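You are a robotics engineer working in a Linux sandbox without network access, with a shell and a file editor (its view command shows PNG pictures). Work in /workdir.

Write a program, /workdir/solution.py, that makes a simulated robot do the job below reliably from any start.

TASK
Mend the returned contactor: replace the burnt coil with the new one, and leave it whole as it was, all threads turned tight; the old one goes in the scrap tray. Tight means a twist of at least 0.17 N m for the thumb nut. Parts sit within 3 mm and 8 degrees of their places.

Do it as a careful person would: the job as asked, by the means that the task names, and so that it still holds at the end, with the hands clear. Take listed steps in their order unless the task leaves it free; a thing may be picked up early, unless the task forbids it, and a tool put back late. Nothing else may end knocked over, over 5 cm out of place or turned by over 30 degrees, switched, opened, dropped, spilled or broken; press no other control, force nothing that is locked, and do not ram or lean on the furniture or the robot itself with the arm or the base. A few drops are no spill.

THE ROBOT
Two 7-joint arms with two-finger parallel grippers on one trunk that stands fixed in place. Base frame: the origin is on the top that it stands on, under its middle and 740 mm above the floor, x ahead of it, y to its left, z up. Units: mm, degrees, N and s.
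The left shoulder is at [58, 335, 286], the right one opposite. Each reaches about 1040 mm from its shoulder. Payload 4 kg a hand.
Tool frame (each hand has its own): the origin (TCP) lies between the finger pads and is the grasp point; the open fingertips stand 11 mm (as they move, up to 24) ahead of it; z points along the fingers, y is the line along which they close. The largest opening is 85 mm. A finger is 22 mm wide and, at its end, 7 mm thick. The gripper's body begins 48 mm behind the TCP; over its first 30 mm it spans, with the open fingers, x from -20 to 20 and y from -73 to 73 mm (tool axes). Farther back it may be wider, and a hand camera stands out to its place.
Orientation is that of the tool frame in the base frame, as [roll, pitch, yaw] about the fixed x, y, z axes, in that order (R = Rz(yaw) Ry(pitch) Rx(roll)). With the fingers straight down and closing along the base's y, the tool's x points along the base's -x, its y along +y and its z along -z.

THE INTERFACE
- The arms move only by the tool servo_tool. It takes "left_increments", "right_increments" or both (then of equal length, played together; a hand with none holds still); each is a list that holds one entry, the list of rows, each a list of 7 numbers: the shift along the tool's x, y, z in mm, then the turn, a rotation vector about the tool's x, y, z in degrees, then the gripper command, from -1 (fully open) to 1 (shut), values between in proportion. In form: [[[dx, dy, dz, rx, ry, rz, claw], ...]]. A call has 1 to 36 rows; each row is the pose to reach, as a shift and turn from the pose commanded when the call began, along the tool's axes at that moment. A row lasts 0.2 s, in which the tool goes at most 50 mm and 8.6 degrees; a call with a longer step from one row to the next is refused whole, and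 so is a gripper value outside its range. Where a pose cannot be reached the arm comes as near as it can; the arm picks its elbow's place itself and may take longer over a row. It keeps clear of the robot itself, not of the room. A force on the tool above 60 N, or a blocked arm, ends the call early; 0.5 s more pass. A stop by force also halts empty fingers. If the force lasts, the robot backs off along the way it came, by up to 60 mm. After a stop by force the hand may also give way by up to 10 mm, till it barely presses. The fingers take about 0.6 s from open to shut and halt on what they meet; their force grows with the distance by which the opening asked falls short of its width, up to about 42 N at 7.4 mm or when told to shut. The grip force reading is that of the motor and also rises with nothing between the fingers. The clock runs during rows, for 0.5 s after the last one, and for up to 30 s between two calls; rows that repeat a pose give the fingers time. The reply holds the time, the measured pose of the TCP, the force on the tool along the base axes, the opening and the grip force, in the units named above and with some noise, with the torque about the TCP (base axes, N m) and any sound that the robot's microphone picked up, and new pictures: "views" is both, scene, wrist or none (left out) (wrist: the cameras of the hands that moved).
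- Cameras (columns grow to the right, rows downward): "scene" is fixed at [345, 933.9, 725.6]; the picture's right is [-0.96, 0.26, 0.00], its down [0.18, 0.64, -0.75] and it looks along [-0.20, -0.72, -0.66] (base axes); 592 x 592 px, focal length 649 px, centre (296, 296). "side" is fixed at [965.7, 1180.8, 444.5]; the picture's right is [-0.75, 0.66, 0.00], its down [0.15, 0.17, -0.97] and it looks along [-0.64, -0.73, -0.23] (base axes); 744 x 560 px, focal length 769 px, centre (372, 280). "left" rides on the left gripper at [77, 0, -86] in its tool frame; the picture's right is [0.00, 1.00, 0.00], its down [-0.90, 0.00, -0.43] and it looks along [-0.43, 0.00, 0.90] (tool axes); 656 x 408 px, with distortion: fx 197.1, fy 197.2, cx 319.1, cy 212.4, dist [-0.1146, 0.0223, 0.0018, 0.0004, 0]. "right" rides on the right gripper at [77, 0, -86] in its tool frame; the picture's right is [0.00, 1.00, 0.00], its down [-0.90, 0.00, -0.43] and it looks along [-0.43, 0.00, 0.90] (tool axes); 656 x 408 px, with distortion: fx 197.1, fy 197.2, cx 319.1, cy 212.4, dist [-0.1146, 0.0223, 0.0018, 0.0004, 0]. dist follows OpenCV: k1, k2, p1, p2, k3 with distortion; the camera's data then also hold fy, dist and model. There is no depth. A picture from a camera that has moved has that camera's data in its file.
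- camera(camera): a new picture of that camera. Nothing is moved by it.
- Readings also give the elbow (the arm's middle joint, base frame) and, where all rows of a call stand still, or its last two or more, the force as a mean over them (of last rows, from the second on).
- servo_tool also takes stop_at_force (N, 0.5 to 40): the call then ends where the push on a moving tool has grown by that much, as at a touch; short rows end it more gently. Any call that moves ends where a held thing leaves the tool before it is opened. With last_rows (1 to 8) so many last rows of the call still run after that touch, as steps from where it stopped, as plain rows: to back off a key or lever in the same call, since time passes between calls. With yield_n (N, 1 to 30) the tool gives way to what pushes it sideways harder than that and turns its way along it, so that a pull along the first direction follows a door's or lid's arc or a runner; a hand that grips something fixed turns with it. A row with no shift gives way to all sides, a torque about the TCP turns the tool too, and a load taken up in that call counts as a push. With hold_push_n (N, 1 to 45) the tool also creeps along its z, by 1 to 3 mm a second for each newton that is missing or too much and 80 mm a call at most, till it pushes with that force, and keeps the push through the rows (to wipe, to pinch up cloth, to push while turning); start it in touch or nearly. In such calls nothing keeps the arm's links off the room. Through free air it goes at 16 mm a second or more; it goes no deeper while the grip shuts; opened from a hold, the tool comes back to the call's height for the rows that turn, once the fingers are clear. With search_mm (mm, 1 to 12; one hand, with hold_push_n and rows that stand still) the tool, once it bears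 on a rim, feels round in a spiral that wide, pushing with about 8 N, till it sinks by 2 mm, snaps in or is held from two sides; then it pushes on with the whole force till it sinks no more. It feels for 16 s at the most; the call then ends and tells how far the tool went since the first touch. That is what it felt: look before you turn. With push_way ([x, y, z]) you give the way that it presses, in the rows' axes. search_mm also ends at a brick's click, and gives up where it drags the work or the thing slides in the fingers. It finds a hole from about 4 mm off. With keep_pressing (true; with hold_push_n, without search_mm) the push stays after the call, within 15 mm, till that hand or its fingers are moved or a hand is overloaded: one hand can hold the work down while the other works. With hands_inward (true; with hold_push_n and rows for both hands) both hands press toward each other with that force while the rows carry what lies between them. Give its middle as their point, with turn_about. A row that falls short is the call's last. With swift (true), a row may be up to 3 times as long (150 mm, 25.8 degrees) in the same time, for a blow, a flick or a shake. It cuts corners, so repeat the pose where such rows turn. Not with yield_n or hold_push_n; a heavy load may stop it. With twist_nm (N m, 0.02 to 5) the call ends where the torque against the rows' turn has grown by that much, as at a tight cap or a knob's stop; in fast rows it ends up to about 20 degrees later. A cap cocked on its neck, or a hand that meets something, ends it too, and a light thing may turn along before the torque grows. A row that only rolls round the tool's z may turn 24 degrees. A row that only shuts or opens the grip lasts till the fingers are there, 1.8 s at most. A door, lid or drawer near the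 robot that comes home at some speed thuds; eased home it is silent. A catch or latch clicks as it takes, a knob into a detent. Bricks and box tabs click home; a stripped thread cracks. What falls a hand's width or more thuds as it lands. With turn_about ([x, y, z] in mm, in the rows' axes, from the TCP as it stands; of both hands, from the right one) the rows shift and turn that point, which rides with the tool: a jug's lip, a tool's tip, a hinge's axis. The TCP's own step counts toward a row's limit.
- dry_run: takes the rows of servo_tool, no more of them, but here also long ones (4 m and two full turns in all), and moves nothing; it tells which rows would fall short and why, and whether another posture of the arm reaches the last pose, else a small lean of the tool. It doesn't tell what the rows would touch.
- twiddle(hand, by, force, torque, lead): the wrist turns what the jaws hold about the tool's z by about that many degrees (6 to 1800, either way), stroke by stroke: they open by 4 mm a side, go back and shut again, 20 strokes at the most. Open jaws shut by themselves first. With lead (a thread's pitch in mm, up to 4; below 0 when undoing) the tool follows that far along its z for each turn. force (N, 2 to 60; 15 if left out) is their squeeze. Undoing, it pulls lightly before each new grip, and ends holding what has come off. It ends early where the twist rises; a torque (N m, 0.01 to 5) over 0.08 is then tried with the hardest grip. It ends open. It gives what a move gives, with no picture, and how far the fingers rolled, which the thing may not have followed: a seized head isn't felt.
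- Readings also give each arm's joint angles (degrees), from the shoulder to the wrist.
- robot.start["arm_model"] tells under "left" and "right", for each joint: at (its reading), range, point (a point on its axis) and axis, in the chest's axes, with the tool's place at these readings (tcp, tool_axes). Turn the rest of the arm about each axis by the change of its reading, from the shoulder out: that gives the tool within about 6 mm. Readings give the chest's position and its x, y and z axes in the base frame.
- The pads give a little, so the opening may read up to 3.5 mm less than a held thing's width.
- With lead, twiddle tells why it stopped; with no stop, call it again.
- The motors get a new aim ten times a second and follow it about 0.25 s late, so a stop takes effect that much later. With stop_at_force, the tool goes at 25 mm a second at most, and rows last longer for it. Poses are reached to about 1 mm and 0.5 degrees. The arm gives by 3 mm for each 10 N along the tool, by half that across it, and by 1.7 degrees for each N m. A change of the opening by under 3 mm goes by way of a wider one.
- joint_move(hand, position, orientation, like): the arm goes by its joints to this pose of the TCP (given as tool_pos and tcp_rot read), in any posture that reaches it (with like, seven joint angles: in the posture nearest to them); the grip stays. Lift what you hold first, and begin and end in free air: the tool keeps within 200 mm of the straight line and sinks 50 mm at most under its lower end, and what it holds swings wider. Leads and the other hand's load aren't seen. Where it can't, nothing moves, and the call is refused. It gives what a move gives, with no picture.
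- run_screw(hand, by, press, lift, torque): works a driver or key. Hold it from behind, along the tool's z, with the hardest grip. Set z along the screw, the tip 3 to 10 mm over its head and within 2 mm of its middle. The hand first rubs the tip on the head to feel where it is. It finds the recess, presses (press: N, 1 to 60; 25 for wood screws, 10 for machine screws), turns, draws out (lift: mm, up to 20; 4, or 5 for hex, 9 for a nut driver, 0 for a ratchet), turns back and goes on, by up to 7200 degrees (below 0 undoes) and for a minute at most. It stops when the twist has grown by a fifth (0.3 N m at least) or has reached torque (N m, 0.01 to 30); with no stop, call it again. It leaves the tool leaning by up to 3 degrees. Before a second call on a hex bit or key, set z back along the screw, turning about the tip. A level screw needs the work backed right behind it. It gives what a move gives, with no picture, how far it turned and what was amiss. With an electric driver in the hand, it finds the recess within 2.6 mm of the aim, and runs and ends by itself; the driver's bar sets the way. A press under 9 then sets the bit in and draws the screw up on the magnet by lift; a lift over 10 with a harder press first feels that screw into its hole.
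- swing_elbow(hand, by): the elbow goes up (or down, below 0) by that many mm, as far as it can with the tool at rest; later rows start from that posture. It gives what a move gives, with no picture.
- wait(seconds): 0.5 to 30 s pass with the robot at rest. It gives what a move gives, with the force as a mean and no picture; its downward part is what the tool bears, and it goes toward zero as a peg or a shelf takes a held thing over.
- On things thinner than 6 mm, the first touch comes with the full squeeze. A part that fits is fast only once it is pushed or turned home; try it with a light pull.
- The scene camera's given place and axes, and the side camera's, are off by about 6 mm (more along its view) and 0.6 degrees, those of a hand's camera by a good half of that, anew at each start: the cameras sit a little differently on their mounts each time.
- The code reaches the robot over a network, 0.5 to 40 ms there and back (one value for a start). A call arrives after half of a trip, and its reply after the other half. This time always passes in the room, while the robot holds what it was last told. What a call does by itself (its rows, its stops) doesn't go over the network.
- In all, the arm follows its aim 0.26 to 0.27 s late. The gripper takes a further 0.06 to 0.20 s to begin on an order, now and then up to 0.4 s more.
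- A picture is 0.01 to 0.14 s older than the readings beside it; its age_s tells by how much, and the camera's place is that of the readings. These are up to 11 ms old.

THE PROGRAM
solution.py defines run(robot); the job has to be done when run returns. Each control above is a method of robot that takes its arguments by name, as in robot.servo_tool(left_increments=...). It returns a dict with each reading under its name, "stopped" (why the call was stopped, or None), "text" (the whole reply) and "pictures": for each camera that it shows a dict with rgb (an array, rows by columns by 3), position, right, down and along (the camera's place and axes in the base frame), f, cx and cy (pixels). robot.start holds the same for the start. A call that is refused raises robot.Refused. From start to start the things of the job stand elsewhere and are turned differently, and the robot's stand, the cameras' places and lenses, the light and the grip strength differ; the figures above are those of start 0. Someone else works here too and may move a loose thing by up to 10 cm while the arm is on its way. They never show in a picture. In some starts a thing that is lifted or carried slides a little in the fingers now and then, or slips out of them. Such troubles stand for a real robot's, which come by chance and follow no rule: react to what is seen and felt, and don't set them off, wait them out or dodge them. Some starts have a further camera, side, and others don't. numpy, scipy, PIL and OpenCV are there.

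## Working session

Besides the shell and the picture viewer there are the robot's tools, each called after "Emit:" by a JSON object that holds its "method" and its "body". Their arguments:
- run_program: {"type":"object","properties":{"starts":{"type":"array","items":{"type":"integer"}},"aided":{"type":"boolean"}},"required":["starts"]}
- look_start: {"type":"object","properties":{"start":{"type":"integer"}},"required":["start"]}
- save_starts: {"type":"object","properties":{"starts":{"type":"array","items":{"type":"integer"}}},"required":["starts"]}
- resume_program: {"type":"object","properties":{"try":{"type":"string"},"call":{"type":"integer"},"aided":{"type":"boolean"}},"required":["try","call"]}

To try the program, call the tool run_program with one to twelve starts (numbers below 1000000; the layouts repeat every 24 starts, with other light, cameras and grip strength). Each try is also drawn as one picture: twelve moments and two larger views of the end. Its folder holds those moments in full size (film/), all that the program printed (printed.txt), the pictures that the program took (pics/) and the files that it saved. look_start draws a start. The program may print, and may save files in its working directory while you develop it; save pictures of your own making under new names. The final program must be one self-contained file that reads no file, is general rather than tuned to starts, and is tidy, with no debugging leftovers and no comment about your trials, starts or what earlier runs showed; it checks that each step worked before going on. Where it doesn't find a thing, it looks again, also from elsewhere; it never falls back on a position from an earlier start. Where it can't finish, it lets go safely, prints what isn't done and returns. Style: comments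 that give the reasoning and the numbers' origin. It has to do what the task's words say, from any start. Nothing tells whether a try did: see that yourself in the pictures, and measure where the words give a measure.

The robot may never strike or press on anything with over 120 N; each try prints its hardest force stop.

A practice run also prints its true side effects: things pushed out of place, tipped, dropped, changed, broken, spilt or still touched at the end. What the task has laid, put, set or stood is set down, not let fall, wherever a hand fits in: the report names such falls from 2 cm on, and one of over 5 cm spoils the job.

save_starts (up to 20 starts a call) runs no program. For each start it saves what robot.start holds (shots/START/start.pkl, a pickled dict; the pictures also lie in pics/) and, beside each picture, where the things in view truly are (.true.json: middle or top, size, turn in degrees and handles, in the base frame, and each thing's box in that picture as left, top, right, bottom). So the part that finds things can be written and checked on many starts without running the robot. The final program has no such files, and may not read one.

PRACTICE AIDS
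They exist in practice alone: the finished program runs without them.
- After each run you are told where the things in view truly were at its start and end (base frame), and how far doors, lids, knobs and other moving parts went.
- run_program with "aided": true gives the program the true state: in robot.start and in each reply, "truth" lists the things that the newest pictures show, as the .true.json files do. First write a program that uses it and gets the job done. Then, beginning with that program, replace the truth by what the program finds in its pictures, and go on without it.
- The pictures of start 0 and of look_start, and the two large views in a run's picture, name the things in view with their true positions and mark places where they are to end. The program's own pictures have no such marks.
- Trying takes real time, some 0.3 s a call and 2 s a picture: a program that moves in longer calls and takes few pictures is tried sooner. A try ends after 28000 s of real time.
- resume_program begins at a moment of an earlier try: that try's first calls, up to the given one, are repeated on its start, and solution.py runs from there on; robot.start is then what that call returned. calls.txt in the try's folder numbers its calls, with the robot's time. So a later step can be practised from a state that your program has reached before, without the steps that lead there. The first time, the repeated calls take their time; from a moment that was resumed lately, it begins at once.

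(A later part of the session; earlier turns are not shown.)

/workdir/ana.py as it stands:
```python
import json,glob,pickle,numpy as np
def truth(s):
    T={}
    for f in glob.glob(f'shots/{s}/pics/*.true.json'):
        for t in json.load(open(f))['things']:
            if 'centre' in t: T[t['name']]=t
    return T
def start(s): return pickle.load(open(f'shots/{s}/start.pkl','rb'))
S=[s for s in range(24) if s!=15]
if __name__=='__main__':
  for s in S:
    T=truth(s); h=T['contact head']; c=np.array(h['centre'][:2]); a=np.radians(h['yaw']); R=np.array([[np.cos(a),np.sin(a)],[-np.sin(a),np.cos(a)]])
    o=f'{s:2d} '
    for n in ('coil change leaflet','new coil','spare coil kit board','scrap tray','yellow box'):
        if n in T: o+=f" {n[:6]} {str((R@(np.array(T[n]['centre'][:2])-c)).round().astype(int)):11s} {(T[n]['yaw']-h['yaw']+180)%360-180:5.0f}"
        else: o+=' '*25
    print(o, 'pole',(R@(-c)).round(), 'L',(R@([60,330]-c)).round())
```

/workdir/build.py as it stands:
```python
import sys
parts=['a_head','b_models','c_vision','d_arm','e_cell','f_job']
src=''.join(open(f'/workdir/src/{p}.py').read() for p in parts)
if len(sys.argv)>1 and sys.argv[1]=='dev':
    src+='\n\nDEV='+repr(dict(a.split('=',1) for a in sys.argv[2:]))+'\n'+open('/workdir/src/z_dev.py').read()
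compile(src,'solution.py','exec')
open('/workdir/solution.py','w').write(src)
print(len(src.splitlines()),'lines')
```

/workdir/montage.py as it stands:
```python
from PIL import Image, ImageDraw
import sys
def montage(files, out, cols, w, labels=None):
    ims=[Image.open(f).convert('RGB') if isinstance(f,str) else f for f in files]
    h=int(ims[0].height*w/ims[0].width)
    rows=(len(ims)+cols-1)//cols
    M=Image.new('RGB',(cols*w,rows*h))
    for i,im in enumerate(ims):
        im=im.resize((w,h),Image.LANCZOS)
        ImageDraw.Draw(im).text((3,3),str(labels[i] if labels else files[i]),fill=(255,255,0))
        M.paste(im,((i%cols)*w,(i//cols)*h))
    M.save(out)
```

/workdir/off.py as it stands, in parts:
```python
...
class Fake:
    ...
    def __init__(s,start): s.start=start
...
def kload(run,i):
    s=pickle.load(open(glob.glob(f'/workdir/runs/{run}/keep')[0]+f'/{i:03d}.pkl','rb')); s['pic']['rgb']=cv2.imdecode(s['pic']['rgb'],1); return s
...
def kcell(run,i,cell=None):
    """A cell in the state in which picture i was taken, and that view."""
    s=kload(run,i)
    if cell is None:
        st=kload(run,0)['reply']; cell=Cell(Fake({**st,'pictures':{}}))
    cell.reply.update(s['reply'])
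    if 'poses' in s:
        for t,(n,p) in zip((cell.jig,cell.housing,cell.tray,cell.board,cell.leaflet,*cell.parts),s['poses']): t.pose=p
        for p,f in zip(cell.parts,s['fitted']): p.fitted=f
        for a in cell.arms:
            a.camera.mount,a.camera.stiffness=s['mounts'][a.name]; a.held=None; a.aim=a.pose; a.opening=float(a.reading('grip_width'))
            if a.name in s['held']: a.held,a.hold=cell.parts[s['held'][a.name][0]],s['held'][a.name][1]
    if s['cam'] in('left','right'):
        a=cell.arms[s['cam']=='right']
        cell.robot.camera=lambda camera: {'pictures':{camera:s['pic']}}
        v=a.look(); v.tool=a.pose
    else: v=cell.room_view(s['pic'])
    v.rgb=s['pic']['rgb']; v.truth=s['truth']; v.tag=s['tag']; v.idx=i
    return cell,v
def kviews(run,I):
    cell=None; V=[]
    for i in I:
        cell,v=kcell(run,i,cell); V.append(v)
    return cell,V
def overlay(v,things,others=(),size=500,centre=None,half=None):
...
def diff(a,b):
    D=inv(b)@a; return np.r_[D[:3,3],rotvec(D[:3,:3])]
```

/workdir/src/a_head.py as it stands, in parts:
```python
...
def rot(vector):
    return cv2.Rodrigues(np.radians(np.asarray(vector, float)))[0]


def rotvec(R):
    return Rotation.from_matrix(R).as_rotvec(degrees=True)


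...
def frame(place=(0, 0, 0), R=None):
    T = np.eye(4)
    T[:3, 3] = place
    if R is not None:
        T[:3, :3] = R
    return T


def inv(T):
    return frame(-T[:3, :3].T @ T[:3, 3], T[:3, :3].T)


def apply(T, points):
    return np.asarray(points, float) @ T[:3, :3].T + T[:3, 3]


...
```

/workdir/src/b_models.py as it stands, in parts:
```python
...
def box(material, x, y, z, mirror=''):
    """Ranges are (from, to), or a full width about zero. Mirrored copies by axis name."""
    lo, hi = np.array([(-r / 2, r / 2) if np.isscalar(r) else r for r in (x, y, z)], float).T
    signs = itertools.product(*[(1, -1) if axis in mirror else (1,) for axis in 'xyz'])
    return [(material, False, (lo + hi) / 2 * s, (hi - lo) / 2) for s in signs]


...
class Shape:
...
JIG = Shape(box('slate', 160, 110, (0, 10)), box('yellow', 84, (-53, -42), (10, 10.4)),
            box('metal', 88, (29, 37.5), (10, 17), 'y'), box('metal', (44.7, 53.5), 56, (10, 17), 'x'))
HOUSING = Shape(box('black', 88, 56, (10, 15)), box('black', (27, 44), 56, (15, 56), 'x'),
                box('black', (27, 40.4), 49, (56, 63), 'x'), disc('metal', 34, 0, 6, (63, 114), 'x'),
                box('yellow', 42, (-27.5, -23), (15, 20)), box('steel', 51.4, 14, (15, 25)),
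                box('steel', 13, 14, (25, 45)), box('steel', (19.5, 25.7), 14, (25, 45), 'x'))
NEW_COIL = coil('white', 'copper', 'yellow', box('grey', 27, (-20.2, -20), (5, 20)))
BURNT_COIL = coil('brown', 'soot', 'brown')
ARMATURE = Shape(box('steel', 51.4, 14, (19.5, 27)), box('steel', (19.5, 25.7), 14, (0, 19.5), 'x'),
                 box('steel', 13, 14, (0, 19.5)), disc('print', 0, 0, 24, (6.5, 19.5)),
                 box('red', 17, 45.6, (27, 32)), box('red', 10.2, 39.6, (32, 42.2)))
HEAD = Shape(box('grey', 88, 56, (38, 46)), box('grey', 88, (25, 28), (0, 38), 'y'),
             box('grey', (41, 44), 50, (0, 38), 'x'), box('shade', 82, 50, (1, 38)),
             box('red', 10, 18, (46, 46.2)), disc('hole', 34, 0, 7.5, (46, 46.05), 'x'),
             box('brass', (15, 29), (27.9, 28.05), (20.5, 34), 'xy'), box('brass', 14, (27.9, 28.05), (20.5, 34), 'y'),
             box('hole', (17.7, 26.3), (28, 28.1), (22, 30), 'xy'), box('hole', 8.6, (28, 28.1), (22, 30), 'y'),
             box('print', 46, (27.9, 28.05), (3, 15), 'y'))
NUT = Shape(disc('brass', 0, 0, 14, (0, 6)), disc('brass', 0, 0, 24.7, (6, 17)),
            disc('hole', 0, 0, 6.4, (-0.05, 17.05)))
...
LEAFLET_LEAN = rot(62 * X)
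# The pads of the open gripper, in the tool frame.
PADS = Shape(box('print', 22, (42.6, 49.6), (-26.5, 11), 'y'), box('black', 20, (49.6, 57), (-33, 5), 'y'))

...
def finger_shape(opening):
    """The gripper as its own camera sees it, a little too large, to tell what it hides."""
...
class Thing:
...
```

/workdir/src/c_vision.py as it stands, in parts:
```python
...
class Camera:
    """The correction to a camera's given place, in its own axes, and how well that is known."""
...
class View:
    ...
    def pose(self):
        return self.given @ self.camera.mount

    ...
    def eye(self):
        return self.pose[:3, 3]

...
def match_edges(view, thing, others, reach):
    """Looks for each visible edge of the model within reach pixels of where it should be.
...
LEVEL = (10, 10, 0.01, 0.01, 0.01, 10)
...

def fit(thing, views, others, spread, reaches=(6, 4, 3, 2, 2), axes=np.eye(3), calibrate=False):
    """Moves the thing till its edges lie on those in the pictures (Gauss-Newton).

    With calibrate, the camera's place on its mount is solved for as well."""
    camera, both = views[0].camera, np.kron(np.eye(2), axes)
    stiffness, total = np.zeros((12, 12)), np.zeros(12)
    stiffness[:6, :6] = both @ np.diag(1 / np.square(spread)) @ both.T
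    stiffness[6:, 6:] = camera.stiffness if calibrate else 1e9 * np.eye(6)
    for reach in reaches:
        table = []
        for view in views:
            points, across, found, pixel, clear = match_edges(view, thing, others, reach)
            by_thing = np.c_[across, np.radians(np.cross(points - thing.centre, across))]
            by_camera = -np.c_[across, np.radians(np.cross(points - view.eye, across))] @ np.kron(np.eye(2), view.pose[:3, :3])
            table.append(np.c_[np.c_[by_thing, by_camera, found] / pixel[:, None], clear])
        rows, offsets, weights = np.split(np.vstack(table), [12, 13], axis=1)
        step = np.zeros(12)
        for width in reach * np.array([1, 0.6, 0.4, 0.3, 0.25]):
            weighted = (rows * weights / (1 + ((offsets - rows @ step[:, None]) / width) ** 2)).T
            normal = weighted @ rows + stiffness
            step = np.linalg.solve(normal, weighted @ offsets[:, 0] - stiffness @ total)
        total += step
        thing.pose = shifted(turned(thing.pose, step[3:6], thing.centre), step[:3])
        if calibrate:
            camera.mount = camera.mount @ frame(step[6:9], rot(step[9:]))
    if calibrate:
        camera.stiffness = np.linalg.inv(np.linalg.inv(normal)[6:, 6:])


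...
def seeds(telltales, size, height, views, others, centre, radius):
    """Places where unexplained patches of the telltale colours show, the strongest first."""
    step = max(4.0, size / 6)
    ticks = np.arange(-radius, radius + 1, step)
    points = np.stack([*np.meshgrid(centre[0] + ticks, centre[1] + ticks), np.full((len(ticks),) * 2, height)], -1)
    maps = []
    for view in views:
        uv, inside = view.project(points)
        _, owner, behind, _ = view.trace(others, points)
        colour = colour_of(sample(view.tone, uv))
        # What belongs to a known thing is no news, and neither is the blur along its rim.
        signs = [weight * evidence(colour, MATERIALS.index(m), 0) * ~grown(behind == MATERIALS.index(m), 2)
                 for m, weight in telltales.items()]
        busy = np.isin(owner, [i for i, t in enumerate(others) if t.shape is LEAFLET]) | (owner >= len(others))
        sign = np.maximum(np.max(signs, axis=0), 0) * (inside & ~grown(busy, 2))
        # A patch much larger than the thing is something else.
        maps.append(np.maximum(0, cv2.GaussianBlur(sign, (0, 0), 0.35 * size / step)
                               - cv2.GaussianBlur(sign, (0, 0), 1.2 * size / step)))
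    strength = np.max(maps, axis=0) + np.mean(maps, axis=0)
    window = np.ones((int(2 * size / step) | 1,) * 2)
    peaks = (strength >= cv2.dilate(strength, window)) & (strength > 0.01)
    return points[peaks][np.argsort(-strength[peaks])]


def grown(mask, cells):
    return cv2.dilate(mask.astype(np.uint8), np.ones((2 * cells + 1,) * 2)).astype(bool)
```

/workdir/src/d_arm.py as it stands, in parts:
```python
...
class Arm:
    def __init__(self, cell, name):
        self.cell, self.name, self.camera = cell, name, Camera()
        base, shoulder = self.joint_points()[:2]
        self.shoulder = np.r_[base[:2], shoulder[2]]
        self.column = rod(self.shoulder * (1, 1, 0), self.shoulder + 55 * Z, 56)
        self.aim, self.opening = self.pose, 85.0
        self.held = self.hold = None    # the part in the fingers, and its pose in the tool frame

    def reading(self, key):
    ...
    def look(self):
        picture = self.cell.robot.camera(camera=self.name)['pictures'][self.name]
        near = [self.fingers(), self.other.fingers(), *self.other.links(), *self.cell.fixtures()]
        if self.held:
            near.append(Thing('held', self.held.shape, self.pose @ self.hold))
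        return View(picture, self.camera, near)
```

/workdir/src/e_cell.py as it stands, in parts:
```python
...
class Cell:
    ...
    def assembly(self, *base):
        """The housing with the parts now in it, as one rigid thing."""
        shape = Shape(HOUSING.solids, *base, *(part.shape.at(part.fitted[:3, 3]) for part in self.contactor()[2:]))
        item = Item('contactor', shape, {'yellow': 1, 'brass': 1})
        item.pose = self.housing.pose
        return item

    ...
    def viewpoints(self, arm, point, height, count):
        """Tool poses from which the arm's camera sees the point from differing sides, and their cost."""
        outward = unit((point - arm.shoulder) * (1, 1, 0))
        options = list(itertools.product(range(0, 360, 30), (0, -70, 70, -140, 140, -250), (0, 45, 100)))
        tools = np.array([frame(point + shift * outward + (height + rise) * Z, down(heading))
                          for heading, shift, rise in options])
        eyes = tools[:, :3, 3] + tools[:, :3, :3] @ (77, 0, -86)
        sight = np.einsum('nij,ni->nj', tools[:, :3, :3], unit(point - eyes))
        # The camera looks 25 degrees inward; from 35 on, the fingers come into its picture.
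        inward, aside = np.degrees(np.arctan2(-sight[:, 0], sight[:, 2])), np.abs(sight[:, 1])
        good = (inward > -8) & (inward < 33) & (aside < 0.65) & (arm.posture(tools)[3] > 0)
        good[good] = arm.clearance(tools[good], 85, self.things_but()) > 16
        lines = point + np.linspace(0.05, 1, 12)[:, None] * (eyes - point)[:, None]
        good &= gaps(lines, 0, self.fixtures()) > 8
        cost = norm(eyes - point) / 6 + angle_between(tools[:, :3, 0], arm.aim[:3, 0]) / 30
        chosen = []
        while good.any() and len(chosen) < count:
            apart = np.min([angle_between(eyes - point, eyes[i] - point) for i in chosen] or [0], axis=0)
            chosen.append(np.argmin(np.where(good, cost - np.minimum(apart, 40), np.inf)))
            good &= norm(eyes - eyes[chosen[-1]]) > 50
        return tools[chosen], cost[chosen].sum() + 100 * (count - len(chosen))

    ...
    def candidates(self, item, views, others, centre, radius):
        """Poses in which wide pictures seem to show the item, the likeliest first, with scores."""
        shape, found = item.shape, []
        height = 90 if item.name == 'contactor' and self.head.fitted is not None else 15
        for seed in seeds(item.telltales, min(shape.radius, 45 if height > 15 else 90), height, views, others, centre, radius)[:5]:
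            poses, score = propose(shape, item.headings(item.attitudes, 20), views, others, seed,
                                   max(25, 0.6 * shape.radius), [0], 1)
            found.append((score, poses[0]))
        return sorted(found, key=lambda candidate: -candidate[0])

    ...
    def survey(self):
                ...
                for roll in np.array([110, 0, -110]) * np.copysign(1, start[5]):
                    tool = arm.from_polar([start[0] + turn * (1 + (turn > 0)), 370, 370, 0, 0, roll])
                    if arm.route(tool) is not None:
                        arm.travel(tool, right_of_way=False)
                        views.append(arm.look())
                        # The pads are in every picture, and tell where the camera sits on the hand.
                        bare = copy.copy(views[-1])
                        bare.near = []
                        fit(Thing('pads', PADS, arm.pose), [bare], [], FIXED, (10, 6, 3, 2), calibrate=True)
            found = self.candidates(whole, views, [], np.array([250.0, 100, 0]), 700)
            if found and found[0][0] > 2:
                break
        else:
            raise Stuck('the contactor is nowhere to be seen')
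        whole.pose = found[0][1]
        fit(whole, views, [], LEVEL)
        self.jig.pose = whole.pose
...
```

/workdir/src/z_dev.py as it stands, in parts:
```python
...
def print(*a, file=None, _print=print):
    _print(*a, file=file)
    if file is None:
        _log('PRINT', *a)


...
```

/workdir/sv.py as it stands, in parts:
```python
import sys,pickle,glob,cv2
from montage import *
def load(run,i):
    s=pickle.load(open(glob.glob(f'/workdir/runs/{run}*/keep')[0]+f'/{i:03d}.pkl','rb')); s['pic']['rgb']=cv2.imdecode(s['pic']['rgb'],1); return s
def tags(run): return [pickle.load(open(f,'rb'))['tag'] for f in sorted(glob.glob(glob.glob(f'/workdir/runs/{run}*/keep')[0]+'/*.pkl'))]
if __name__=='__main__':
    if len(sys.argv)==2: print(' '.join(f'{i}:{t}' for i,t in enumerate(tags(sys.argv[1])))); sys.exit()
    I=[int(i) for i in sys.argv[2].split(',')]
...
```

```bash
cd /workdir; cat > t6.py <<'EOF'
from off import *
from sv import load,tags
from scipy.optimize import least_squares
SH={'new coil':NEW_COIL,'burnt coil':BURNT_COIL,'sprung armature':ARMATURE,'contact head':HEAD,'thumb nut':NUT,'magnet housing':HOUSING,'repair jig':JIG}
sets=[]
def mk(s,cam):
    T=frame(*s['pose']); v=View(s['pic'],cam,[Thing('fingers',finger_shape(s['w']),T)]); v.tool=T; v.rgb=s['pic']['rgb']; v.w=s['w']; return v
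for run in ('017_start54','017_start6'):
    cam=Camera(); V=[mk(load(run,i),cam) for i in range(27,39)]
    tr=[t for t in load(run,27)['truth'] if t['name']=='magnet housing'][0]
    th=Thing('h',Shape(HOUSING.solids,JIG.solids),frame((*tr['centre'][:2],0),rot(tr['yaw']*Z)))
    fit(th,V,[],LEVEL,(8,5,3),calibrate=True); cam.stiffness=Camera().stiffness
    h=Thing('h',HOUSING,th.pose); j=Thing('j',JIG,th.pose); fit(h,V,[j],LEVEL,(3,2)); fit(j,V,[h],LEVEL,(3,2)); fit(h,V,[j],LEVEL,(3,2),calibrate=True); fit(j,V,[h],LEVEL,(3,2),calibrate=True)
    print(run,diff(cam.mount,np.eye(4)).round(2).tolist(),h.pose[:3,3],tr['centre'],[v.w for v in V][:3],np.sqrt(np.diag(np.linalg.inv(cam.stiffness))).round(2).tolist())
    sets.append([mk(load(run,i),cam) for i in (0,1,2)])
c,V=kviews('018_start6',range(10,20)); cam=c.arms[0].camera; cam.__init__()
w=c.assembly(JIG.solids); fit(w,V[:7],[],LEVEL,(8,5,3),calibrate=True); cam.stiffness=Camera().stiffness;fit(w,V[:7],[],LEVEL,(3,2),calibrate=True); print(diff(cam.mount,np.eye(4)).round(2).tolist(),w.pose[:3,3]); sets.append(V[:4])
def pads(p): return Shape(box('print',2*p[0],(p[1],p[2]),(p[3],p[4]),'y'))
for S in sets:
  p=np.array([11,42.6,49.6,-26.5,11.])
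  for it,reach in enumerate((4,3,2,2,2)):
    J=[];F=[];W=[]
    for v in S:
        v.near=[]; th=Thing('p',pads(p),v.tool)
        pts,a,f,px,cl=match_edges(v,th,[],reach); P=apply(inv(v.tool),pts); A=a@v.tool[:3,:3]
        e=lambda u,w:(np.abs(u-w)<1e-3)
        J.append(np.c_[e(abs(P[:,0]),p[0])*A[:,0]*np.sign(P[:,0]),e(abs(P[:,1]),p[1])*A[:,1]*np.sign(P[:,1]),e(abs(P[:,1]),p[2])*A[:,1]*np.sign(P[:,1]),e(P[:,2],p[3])*A[:,2],e(P[:,2],p[4])*A[:,2]]); F.append(f); W.append(cl/(1+(f/px/reach*2)**2))
    J,F,W=np.vstack(J),np.concatenate(F),np.concatenate(W)
    p+=np.linalg.solve((J.T*W)@J+np.diag([50,.3,.3,.3,.3]),(J.T*W)@F)
  print(p.round(2).tolist(),np.sqrt((W*F*F).sum()/W.sum()))
  S.append(p)
montage([overlay(S[0],[Thing('p',pads(S[-1]),S[0].tool)],centre=apply(S[0].tool,(0,y,-10)),half=40,size=260) for S in sets for y in (46,-46)],'pics/m.png',6,260,range(6))
EOF
python3 t6.py
```

```text
017_start54 [-1.08, -1.43, -2.11, -0.02, 0.22, 0.31] [362.9 378.5  -0. ] [364.0, 378.0, 62.0] [65.3, 65.3, 65.3] [0.22, 0.17, 0.13, 0.05, 0.06, 0.11]
017_start6 [-0.3, -2.48, 2.15, -0.59, -0.28, 0.07] [363.  378.1   0. ] [364.0, 378.0, 62.0] [65.5, 65.5, 65.5] [0.22, 0.18, 0.13, 0.05, 0.07, 0.11]
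[-0.37, -2.18, 2.85, -0.45, -0.25, 0.12] [363.2 377.9  -0. ]
[11.28, 43.7, 50.19, -25.81, 11.34] 0.5090712613104845
[11.39, 43.52, 49.63, -26.93, 10.76] 0.5044488997026905
[11.32, 43.3, 50.26, -26.49, 9.93] 0.5153590919395542
```

View /workdir/pics/m.png

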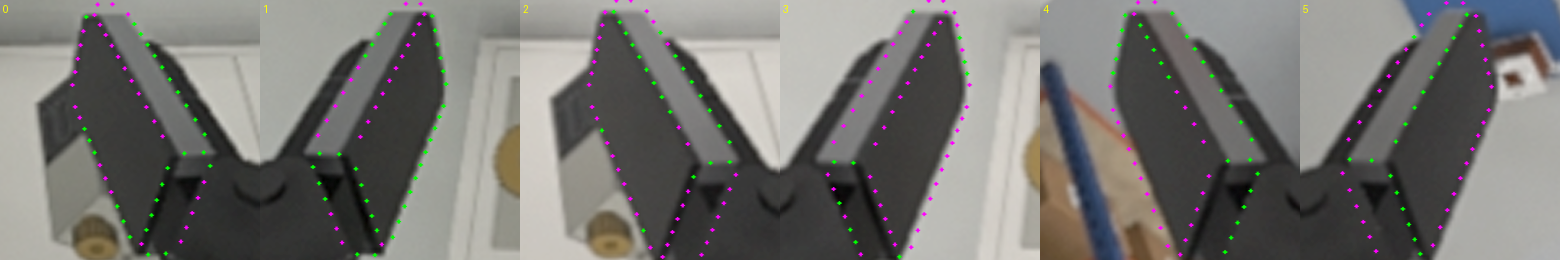

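```bash
cd /workdir; cat > t7.py <<'EOF'
from off import *
np.set_printoptions(precision=2)
c,V=kviews('018_start6',[2,*range(10,20)])
for v in V:
    D=inv(v.tool)@v.given; print(v.idx,D[:3,3],rotvec(D[:3,:3]), kload('018_start6',v.idx)['pic'].get('age_s'))
print({k:v for k,v in kload('018_start6',12)['pic'].items() if k!='rgb'})
for s in (0,1,2,3,4):
    st=ana.start(s); c=Cell(Fake(st))
    for a in c.arms:
        D=inv(a.pose)@View(st['pictures'][a.name],Camera()).given; print(s,D[:3,3],rotvec(D[:3,:3]))
EOF
python3 t7.py; grep -n "def picture\|camera\|views" explore_full.py | head
```

```text
2 [ 77.7  -0.1 -87.4] [-20.   -19.98  88.37] 0.042
10 [ 77.     1.22 -87.5 ] [-19.97 -20.02  88.38] 0.04
11 [ 76.03  -0.72 -87.23] [-20.02 -19.98  88.37] 0.016
12 [ 76.94  -1.09 -87.27] [-19.95 -20.    88.33] 0.047
13 [ 77.23  -0.83 -87.2 ] [-20.08 -19.98  88.33] 0.045
14 [ 77.02  -0.93 -87.1 ] [-20.05 -19.98  88.42] 0.045
15 [ 77.28   0.6  -87.14] [-19.96 -19.97  88.35] 0.026
16 [ 77.55   0.68 -87.34] [-19.99 -19.94  88.34] 0.025
17 [ 77.8    0.85 -87.2 ] [-20.04 -20.02  88.29] 0.048
18 [ 76.83  -0.63 -87.04] [-19.98 -20.    88.39] 0.02
19 [ 76.9   -1.03 -87.06] [-20.01 -20.01  88.35] 0.023
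{'position': array([255.9, 434. , 419.9]), 'right': array([0.87, 0.5 , 0.  ]), 'down': array([ 0.45, -0.78,  0.43]), 'along': array([ 0.22, -0.37, -0.9 ]), 'f': 197.1, 'cx': 319.1, 'cy': 212.4, 'fy': 197.2, 'dist': array([-0.11,  0.02,  0.  ,  0.  ,  0.  ]), 'model': 'radial', 'age_s': 0.047, 'idx': 12}
0 [ 77.6  -1.2 -87.3] [-19.93 -19.89  88.34]
0 [ 78.   -0.3 -85.3] [-19.93 -19.89  88.35]
1 [ 77.7   0.4 -87. ] [-20.06 -19.93  88.3 ]
1 [ 76.6   0.9 -85.6] [-20.06 -19.94  88.32]
2 [ 76.    0.3 -87.2] [-19.97 -19.95  88.29]
2 [ 75.7  -0.6 -85.5] [-19.96 -19.95  88.28]
3 [ 76.9  -1.  -87.5] [-19.92 -20.07  88.35]
3 [ 78.    -0.65 -85.2 ] [-19.92 -20.14  88.32]
4 [ 76.3   0.7 -86.9] [-20.03 -19.93  88.4 ]
4 [ 76.    0.2 -85.7] [-19.99 -19.94  88.4 ]
9:        r=robot.camera(camera=cam); L.rd['truth']=r['truth']
```

```bash
cd /workdir; python3 - <<'EOF'
import re
p='src/d_arm.py'; s=open(p).read()
s=s.replace("""        self.aim, self.opening = self.pose, 85.0
""","""        self.aim, self.opening = self.pose, 85.0
        self.lens = apply(inv(self.pose), cell.robot.start['pictures'][name]['position'])
""")
s=s.replace("""        return View(picture, self.camera, near)""","""        # The camera's given place and the tool's reading differ by a millimetre. The tool's counts,
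        # since what is seen is to be reached with it.
        return View({**picture, 'position': apply(self.pose, self.lens)}, self.camera, near)""")
s=s.replace("eyes = tools[:, :3, 3] + tools[:, :3, :3] @ (77, 0, -86)","eyes = tools[:, :3, 3] + tools[:, :3, :3] @ arm.lens")
open(p,'w').write(s)
p='src/e_cell.py'; s=open(p).read()
s=s.replace("eyes = tools[:, :3, 3] + tools[:, :3, :3] @ (77, 0, -86)","eyes = tools[:, :3, 3] + tools[:, :3, :3] @ arm.lens")
open(p,'w').write(s)
p='off.py'; s=open(p).read()
s=s.replace("""st=kload(run,0)['reply']; cell=Cell(Fake({**st,'pictures':{}}))""","""ks=[kload(run,k) for k in range(4)]; cell=Cell(Fake({**ks[0]['reply'],'pictures':{k['cam']:k['pic'] for k in ks[::-1] if 'poses' not in k}}))""")
open(p,'w').write(s)
p='t6.py'; s=open(p).read()
s=s.replace("T=frame(*s['pose']); v=View(s['pic'],cam","T=frame(*s['pose']); v=View({**s['pic'],'position':apply(T,(77,0,-86))},cam")
s=s.replace("cam.__init__()","cam.__init__(); print(c.arms[0].lens)")
open(p,'w').write(s)
EOF
python3 t6.py
```

```text
017_start54 [-1.23, -0.73, -3.05, -0.0, 0.29, 0.27] [363.5 378.   -0. ] [364.0, 378.0, 62.0] [65.3, 65.3, 65.3] [0.22, 0.18, 0.13, 0.05, 0.06, 0.11]
017_start6 [-0.12, -1.63, 1.22, -0.58, -0.3, 0.21] [364.1 378.3  -0. ] [364.0, 378.0, 62.0] [65.5, 65.5, 65.5] [0.22, 0.17, 0.13, 0.05, 0.06, 0.1]
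[ 77.7  -0.1 -87.4]
[-0.46, -1.24, 3.42, -0.44, -0.21, 0.07] [364.2 378.1  -0. ]
[11.77, 43.61, 49.21, -26.39, 11.77] 0.3099314591250431
[11.74, 43.63, 49.37, -26.53, 11.75] 0.26856170511443006
[11.79, 43.41, 49.02, -26.29, 11.75] 0.27702676206187554
```

View /workdir/pics/m.png

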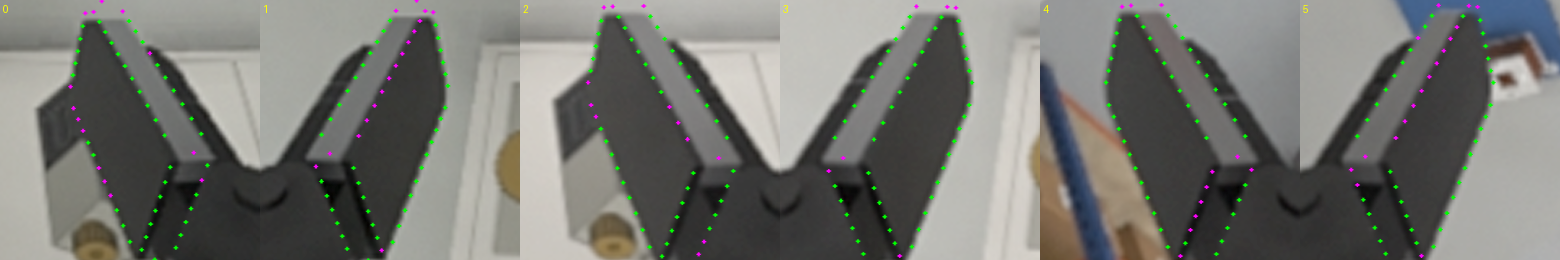

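```bash
cd /workdir; python3 - <<'EOF'
p='t6.py'; s=open(p).read()
s=s.replace("box('print',2*p[0],","box('print',(p[5],p[0]),").replace("-26.5,11.])","-26.5,11.,-11.])")
s=s.replace("e(abs(P[:,0]),p[0])*A[:,0]*np.sign(P[:,0])","e(P[:,0],p[0])*A[:,0]").replace("e(P[:,2],p[4])*A[:,2]])","e(P[:,2],p[4])*A[:,2],e(P[:,0],p[5])*A[:,0]])").replace("[50,.3,.3,.3,.3]","[.3,.3,.3,.3,.3,.3]").replace("(4,3,2,2,2)","(4,3,3,2,2,2,2,2)")
open(p,'w').write(s)
EOF
python3 t6.py | tail -3
```

```text
[10.62, 44.71, 50.14, -24.82, 14.33, -14.35] 0.2569717573791568
[12.42, 43.5, 48.91, -26.73, 11.53, -11.66] 0.20323650836731463
[11.29, 43.92, 49.42, -25.61, 12.92, -12.98] 0.2511625700712198
```

```bash
cd /workdir; python3 - <<'EOF'
p='src/b_models.py'; s=open(p).read()
s=s.replace("""# The pads of the open gripper, in the tool frame.
PADS = Shape(box('print', 22, (42.6, 49.6), (-26.5, 11), 'y'), box('black', 20, (49.6, 57), (-33, 5), 'y'))""","""# The pads of the open gripper in the tool frame, as a calibrated hand camera shows them.
PADS = Shape(box('print', (-11.8, 12), (43.5, 49.1), (-26.5, 11.6), 'y'))""")
open(p,'w').write(s)
p='src/c_vision.py'; s=open(p).read()
s=s.replace("calibrate=False):","calibrate=0.0):")
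s=s.replace("""    With calibrate, the camera's place on its mount is solved for as well.\"\"\"""","""    With calibrate, the camera's place on its mount is solved for as well. Its value is the share
    of the knowledge gained that is kept, as errors of the model do not average out.\"\"\"""")
s=s.replace("camera.stiffness = np.linalg.inv(np.linalg.inv(normal)[6:, 6:])","camera.stiffness += calibrate * (np.linalg.inv(np.linalg.inv(normal)[6:, 6:]) - camera.stiffness)")
s=s.replace("""    maps = []
    for view in views:""","""    votes, voters = 0, 1
    for view in views:""")
s=s.replace("""        sign = np.maximum(np.max(signs, axis=0), 0) * (inside & ~grown(busy, 2))
        # A patch much larger than the thing is something else.
        maps.append(np.maximum(0, cv2.GaussianBlur(sign, (0, 0), 0.35 * size / step)
                               - cv2.GaussianBlur(sign, (0, 0), 1.2 * size / step)))
    strength = np.max(maps, axis=0) + np.mean(maps, axis=0)
    window = np.ones((int(2 * size / step) | 1,) * 2)
    peaks = (strength >= cv2.dilate(strength, window)) & (strength > 0.01)""","""        shown = inside & ~grown(busy, 2)
        sign = np.maximum(np.max(signs, axis=0), 0) * shown
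        # A patch much larger than the thing is something else.
        patch = cv2.GaussianBlur(sign, (0, 0), 0.35 * size / step) - cv2.GaussianBlur(sign, (0, 0), 1.2 * size / step)
        # Things beyond the bench show at another place in each picture, so no one picture counts for much.
        patch = np.maximum(patch, 0)
        votes, voters = votes + patch / (patch + 0.05), voters + cv2.GaussianBlur(1.0 * shown, (0, 0), 2)
    strength = votes / voters
    window = np.ones((int(2 * size / step) | 1,) * 2)
    peaks = (strength >= cv2.dilate(strength, window)) & (strength > 0.04)""")
open(p,'w').write(s)
p='src/e_cell.py'; s=open(p).read()
s=s.replace("FIXED, (10, 6, 3, 2), calibrate=True)","FIXED, (10, 6, 3, 2), calibrate=0.05)").replace("calibrate=True","calibrate=0.5")
s=s.replace("others, centre, radius)[:5]:\n            poses, score","others, centre, radius)[:6]:\n            poses, score")
open(p,'w').write(s)
EOF
cat > t8.py <<'EOF'
from off import *
for run in sys.argv[1:]:
    c,V=kviews(run,[0,3,4,5,6,7,8,9]); 
    for t in (c.jig,c.housing,c.tray,c.board,c.leaflet,*c.parts): t.pose=None
    w=c.assembly(JIG.solids)
    print(seeds(w.telltales,45,90,V,[],np.array([250.,100,0]),700)[:8,:2].tolist())
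    print([(round(s,1),p[:2,3].round().tolist()) for s,p in c.candidates(w,V,[],np.array([250.,100,0]),700)])
EOF
python3 t8.py 018_start0 018_start6
```

```text
[[82.5, 157.5], [-15.0, 360.0], [-15.0, 465.0], [-67.5, 255.0], [15.0, 652.5], [592.5, -180.0], [-180.0, 112.5], [-292.5, 300.0]]
[(np.float64(4.7), [112.0, 179.0]), (np.float64(0.1), [-75.0, 397.0]), (np.float64(0.0), [47.0, 332.0]), (np.float64(-0.1), [-71.0, 235.0]), (np.float64(-0.7), [646.0, -191.0]), (np.float64(-1.0), [-53.0, 682.0])]
[[375.0, 390.0], [442.5, 217.5], [630.0, 345.0], [510.0, 285.0], [180.0, -60.0], [142.5, 45.0], [600.0, 210.0], [75.0, 135.0]]
[(np.float64(6.1), [364.0, 379.0]), (np.float64(-0.4), [594.0, 334.0]), (np.float64(-1.3), [507.0, 249.0]), (np.float64(-1.6), [488.0, 231.0]), (np.float64(-1.7), [136.0, -63.0]), (np.float64(-1.8), [74.0, -7.0])]
```

```bash
cd /workdir; python3 build.py dev; cat > lg.sh <<'EOF'
#!/bin/bash
# lg.sh RUN [level] [from-time] [to-time] [width]: 0 = outline, 1 = no calls, 2 = all
f=/workdir/runs/$1/log.txt; L=${2:-0}
awk -v a=${3:-0} -v b=${4:-99999} '($1+0>=a && $1+0<=b) || $2 !~ /c$/' $f | sed -E 's/ +/ /g; s/\[ /[/g; s/ \]/]/g; s/ tilt 0.0//g; s/ true tilt 0( |$)/ /; s/ \[0\.[0-9]c\]//; s/-> None //' |
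if [ $L = 0 ]; then grep -E '^ ?[0-9.]+ [0-9]+c (!|PRINT|REFUSED|END|< (move|unscrew|tighten|survey|find|locate|search)[ ]|= plan|= route)|Error|File|HEARD'
elif [ $L = 1 ]; then grep -vE '[0-9]c (\. agree|> (look_at|recognise|track_c|confirm|check_|take|lift|withdraw|find_s|examine)|< (look_at|withdraw|lift|take|close_in))' | grep -E -v '[0-9]c #.*[0-9]\] *$|picture [0-9]+ '
else grep -vE '[0-9]c (> (look_at|recognise|track_c|confirm)|< look_at)'; fi | cut -c1-${5:-190}
EOF
chmod +x lg.sh
```

```text
2042 lines
```

Emit:
{"method": "run_program", "body": {"starts": [126,2,4], "aided": true}}

```text
start 126: the program ran to its end; ended at 1110 s after 590 calls; force stops 0; side effects: none; picture: runs/019_start126/film.png
truly, at the start (base frame, mm): new coil middle [525.0, 639.0, 25.0], turned 106.0 degrees; contact head middle [364.0, 378.0, 79.0], turned -135.0 degrees; thumb nut middle [388.0, 402.0, 110.0], turned -135.0 degrees; thumb nut middle [340.0, 354.0, 110.0], turned -135.0 degrees; burnt coil middle [363.0, 379.0, 42.0], turned -135.0 degrees; scrap tray top [104.0, 146.0, 4.0], turned -148.0 degrees; spare coil kit board middle [549.0, 608.0, 4.0], turned -168.0 degrees; magnet housing middle [364.0, 378.0, 62.0], turned -135.0 degrees; repair jig middle [364.0, 378.0, 9.0], turned -135.0 degrees; coil change leaflet middle [612.0, 288.0, 133.0], turned -136.0 degrees; yellow box middle [138.0, -74.0, 8.0], turned -134.0 degrees; scrap tray middle [104.0, 146.0, 15.0], turned -148.0 degrees
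truly, at the end (base frame, mm): new coil middle [363.0, 378.0, 42.0], turned -135.0 degrees; contact head middle [364.0, 377.0, 79.0], turned -135.0 degrees; thumb nut middle [388.0, 402.0, 110.0], turned 127.0 degrees; thumb nut middle [340.0, 354.0, 110.0], turned 151.0 degrees; burnt coil middle [98.0, 143.0, 21.0], turned 156.0 degrees; scrap tray top [104.0, 146.0, 4.0], turned -148.0 degrees; magnet housing middle [364.0, 378.0, 62.0], turned -135.0 degrees; repair jig middle [364.0, 378.0, 9.0], turned -135.0 degrees; coil change leaflet middle [612.0, 288.0, 133.0], turned -136.0 degrees; spare coil kit board middle [549.0, 608.0, 4.0], turned -168.0 degrees; yellow box middle [138.0, -74.0, 8.0], turned -134.0 degrees; scrap tray middle [104.0, 146.0, 15.0], turned -148.0 degrees
Trying again: the armature does not go in.
Trying again: the fingers met something beside the head.
The contactor is mended.

start 2: the program ran to its end; ended at 256 s after 89 calls; force stops 0; side effects: none; picture: runs/019_start2/film.png
truly, at the start (base frame, mm): new coil middle [153.0, -420.0, 21.0], turned 103.0 degrees; contact head middle [60.0, -175.0, 79.0], turned 90.0 degrees; thumb nut middle [60.0, -209.0, 110.0], turned 90.0 degrees; thumb nut middle [60.0, -141.0, 110.0], turned 90.0 degrees; burnt coil middle [62.0, -175.0, 42.0], turned 90.0 degrees; scrap tray top [51.0, 156.0, 4.0], turned 65.0 degrees; spare coil kit board middle [137.0, -503.0, 4.0], turned 108.0 degrees
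truly, at the end (base frame, mm): new coil middle [153.0, -420.0, 21.0], turned 103.0 degrees; contact head middle [60.0, -175.0, 79.0], turned 90.0 degrees; thumb nut middle [60.0, -209.0, 110.0], turned 90.0 degrees; thumb nut middle [-40.0, -214.0, 9.0], turned -30.0 degrees; burnt coil middle [61.0, -175.0, 42.0], turned 90.0 degrees; scrap tray top [51.0, 156.0, 4.0], turned 65.0 degrees; magnet housing middle [60.0, -175.0, 62.0], turned 90.0 degrees; coil change leaflet middle [-225.0, -208.0, 133.0], turned 105.0 degrees; repair jig middle [60.0, -175.0, 9.0], turned 90.0 degrees; spare coil kit board middle [137.0, -503.0, 4.0], turned 108.0 degrees; scrap tray middle [51.0, 156.0, 15.0], turned 65.0 degrees
Stopped: there is no room to turn a thumb nut. Not done: undo a thumb nut; lay the nut aside; lift off the head; lift out the armature; put the burnt coil in the scrap tray; fit the new coil; fit the armature; fit the head; put on and tighten a thumb nut; put on and tighten a thumb nut.

start 4: the program ran to its end; ended at 2337 s after 1351 calls; force stops 0; side effects: none; picture: runs/019_start4/film.png
truly, at the start (base frame, mm): new coil middle [197.0, 409.0, 17.0], turned 98.0 degrees; contact head middle [140.0, 175.0, 79.0], turned -90.0 degrees; thumb nut middle [140.0, 209.0, 110.0], turned -90.0 degrees; thumb nut middle [140.0, 141.0, 110.0], turned -90.0 degrees; burnt coil middle [138.0, 175.0, 42.0], turned -90.0 degrees; scrap tray top [102.0, -177.0, 4.0], turned -88.0 degrees; coil change leaflet middle [444.0, 205.0, 133.0], turned -78.0 degrees; magnet housing middle [140.0, 175.0, 62.0], turned -90.0 degrees; repair jig middle [140.0, 175.0, 9.0], turned -90.0 degrees; scrap tray middle [102.0, -177.0, 15.0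], turned -88.0 degrees; yellow box middle [300.0, -305.0, 8.0], turned -89.0 degrees
truly, at the end (base frame, mm): new coil middle [138.0, 175.0, 42.0], turned -90.0 degrees; sprung armature middle [139.0, 175.0, 70.0], turned -91.0 degrees; contact head middle [140.0, 175.0, 79.0], turned -91.0 degrees; thumb nut middle [240.0, 175.0, 9.0], turned -7.0 degrees; thumb nut middle [139.0, 141.0, 110.0], turned 153.0 degrees; burnt coil middle [103.0, -176.0, 21.0], turned -29.0 degrees; scrap tray top [102.0, -177.0, 4.0], turned -88.0 degrees; magnet housing middle [140.0, 175.0, 62.0], turned -91.0 degrees; coil change leaflet middle [444.0, 205.0, 133.0], turned -78.0 degrees; repair jig middle [140.0, 175.0, 9.0], turned -90.0 degrees; spare coil kit board middle [52.0, 482.0, 4.0], turned -80.0 degrees; scrap tray middle [102.0, -177.0, 15.0], turned -88.0 degrees
Trying again: a part slipped out of the fingers.
Trying again: a part slipped out of the fingers.
Trying again: the thumb nut could not be brought to its place.
Trying again: a part slipped out of the fingers.
Trying again: the thumb nut could not be brought to its place.
Trying again: the thumb nut could not be brought to its place.
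Trying again: the thumb nut could not be brought to its place.
Trying again: a part slipped out of the fingers.
Trying again: the thumb nut could not be brought to its place.
Stopped: the thumb nut could not be brought to its place. Not done: put on and tighten a thumb nut.
```

```bash
cd /workdir; ./lg.sh 019_start126 0 0 9999 170; du -sh runs/019*
```

```text
 68.2 18c < survey housing: c=[364.2 378. 62.] yaw -135.0 | err [0.2 0. 0.] dyaw 0.0 [16.9c]
 86.4 19c < find new coil: c=[524.9 640.6 22.8] yaw 106.0 tilt 5.5 | err [-0.1 1.5 -1.2] dyaw 0.0 [1.3c]
 191.7 19c < unscrew thumb nut: c=[340.4 353.8 139.2] yaw -135.5 tilt 0.1 | err [-0.6 -0.2 0.2] dyaw 103.5
 191.7 19c = plan(thumb nut, aside, Grasp(left at [0. 0. 27.5] y=[0.5 -0.9 0.] z=[0. 0. -1.] w=24.7 o=45)) -> Step(Grasp(left at [0. 0. 27.5] y=[0.5 -0.9 0.] z=[0. 0. -1.
 203.8 20c < move thumb nut: c=[433.9 305.8 8.5] yaw -135.0 | err [-0.1 -0.2 -0.5] dyaw 104.0
 299.9 20c < unscrew thumb nut: c=[389. 402.4 138.4] yaw -135.2 tilt 0.1 | err [0. 0.4 0.4] dyaw 103.8
 299.9 20c = plan(thumb nut, aside, Grasp(left at [0. 0. 27.5] y=[0.7 -0.7 0.] z=[0. 0. -1.] w=24.7 o=45)) -> Step(Grasp(left at [0. 0. 27.5] y=[0.7 -0.7 0.] z=[0. 0. -1.
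 312.2 20c < move thumb nut: c=[391.5 264.9 8.6] yaw -165.1 | err [-0.5 -0.1 -0.4] dyaw 103.9
 312.2 20c = plan(head, aside, None) -> Step(Grasp(left at [0. 0. 36.] y=[0. -1. 0.] z=[0. 0. -1.] w=56.2 o=78) -> [519.7 447.5 0.] yaw -135.3 last=True) head: c=[364.3 3
 345.8 21c < move head: c=[520. 447.7 23.1] yaw -135.3 | err [-0. 0.7 0.1] dyaw -0.3
 345.8 21c = plan(armature, aside, None) -> Step(Grasp(left at [0. 0. 40.] y=[0. -1. 0.] z=[0. 0. -1.] w=45.6 o=68) -> [435.1 505.2 0.] yaw -105.1 last=True) armature: c=
 375.5 22c < move armature: c=[433.8 502. 21.1] yaw -105.1 | err [-0.2 0. 0.1] dyaw -0.1
 390.6 22c < find scrap tray: c=[103.7 146.3 15.] yaw 32.0 | err [-0.3 0.3 -0.] dyaw -180.0
 390.6 22c = plan(burnt coil, tray, None) -> Step(Grasp(left at [0. -1.5 33.] y=[0. -1. 0.] z=[0. 0. -1.] w=45.0 o=67) -> [101.3 147.7 9.4] yaw 152.6 tilt 12.0 last=True)
 432.0 23c < move burnt coil: c=[97.5 143.2 19.5] yaw 155.4 | err [-0.5 0.2 -0.5] dyaw -0.6
 432.0 23c = plan(new coil, seat, None) -> Step(Grasp(left at [0. -1.5 33.] y=[0. 1. 0.] z=[0. 0. -1.] w=45.0 o=67) -> [364.2 377.8 25.] yaw -135.0 last=True) new coil: c
 490.8 24c < move new coil: c=[363.8 378.7 40.5] yaw -134.6 | err [-0.2 0.7 -0.5] dyaw -0.6 [1.2c]
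 490.8 24c = plan(armature, seat, None) -> Step(Grasp(left at [0. 0. 40.] y=[0. -1. 0.] z=[0. 0. -1.] w=45.6 o=68) -> [364.9 377.7 49.] yaw -134.6 last=True) armature: c=
 629.9 25c ! insert Mishap the armature does not go in
 629.9 25c ! move Mishap the armature does not go in
 629.9 25c PRINT Trying again: the armature does not go in.
 631.9 25c = plan(armature, seat, Grasp(left at [3.5 0. 44.8] y=[0. -1. -0.] z=[0. 0. -1.] w=45.6 o=68)) -> Step(Grasp(left at [3.5 0. 44.8] y=[0. -1. -0.] z=[0. 0. -1.] 
 714.4 26c < move armature: c=[363.7 376.5 70.1] yaw -134.9 | err [-0.3 0.5 0.1] dyaw 0.1 [1.3c]
 714.4 26c = plan(head, seat, None) -> Step(Grasp(left at [0. 0. 36.] y=[0. 1. 0.] z=[0. 0. -1.] w=56.2 o=78) -> [363.7 376.5 56.] yaw -134.9 last=True) head: c=[520. 447
 727.6 27c ! close_in Mishap the fingers met something beside the head
 727.6 27c ! move Mishap the fingers met something beside the head
 727.6 27c PRINT Trying again: the fingers met something beside the head.
 750.4 29c < search head: c=[518.7 382.1 23.1] yaw 47.2 | err [-0.3 0.1 0.1] dyaw -179.8 [2.3c]
 750.4 29c < locate head: c=[518.7 382.1 23.1] yaw 47.2 | err [-0.3 0.1 0.1] dyaw -179.8 [2.3c]
 750.4 29c = plan(head, seat, None) -> Step(Grasp(left at [0. 0. 36.] y=[0. -1. 0.] z=[0. 0. -1.] w=56.2 o=64) -> [363.7 376.5 56.] yaw 45.1 last=True) head: c=[518.7 382
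 805.6 30c < move head: c=[364.2 377. 79.1] yaw 45.5 | err [0.2 -0. 0.1] dyaw -179.5 [3.7c]
 805.6 30c = plan(thumb nut, seat, None) -> Step(Grasp(left at [0. 0. 27.5] y=[0.5 -0.9 0.] z=[0. 0. -1.] w=24.7 o=47) -> [340.4 352.7 102.] yaw -74.5 last=True) thumb nu
 847.1 32c < move thumb nut: c=[340.2 353.2 116.7] yaw -74.7 | err [0.2 0.2 0.7] dyaw 103.3 [1.5c]
 950.1 33c < tighten thumb nut: c=[340. 353.7 110.5] yaw -75.8 | err [-0. -0.3 0.5] dyaw 133.2 [2.3c]
 950.1 33c = plan(thumb nut, seat, None) -> Step(Grasp(left at [0. 0. 27.5] y=[0.9 -0.5 0.] z=[0. 0. -1.] w=24.7 o=47) -> [388.7 401.1 102.] yaw -105.8 last=True) thumb n
 994.8 34c < move thumb nut: c=[388.5 401.3 116.7] yaw -105.4 | err [0.5 -0.7 0.7] dyaw 97.6 [1.6c]
1104.4 35c < tighten thumb nut: c=[388.1 401.6 110.5] yaw -104.7 | err [0.1 -0.4 0.5] dyaw 128.3 [2.5c]
1104.4 35c PRINT The contactor is mended.
1110.4 35c END
61M	runs/019_start126
19M	runs/019_start2
182M	runs/019_start4
```

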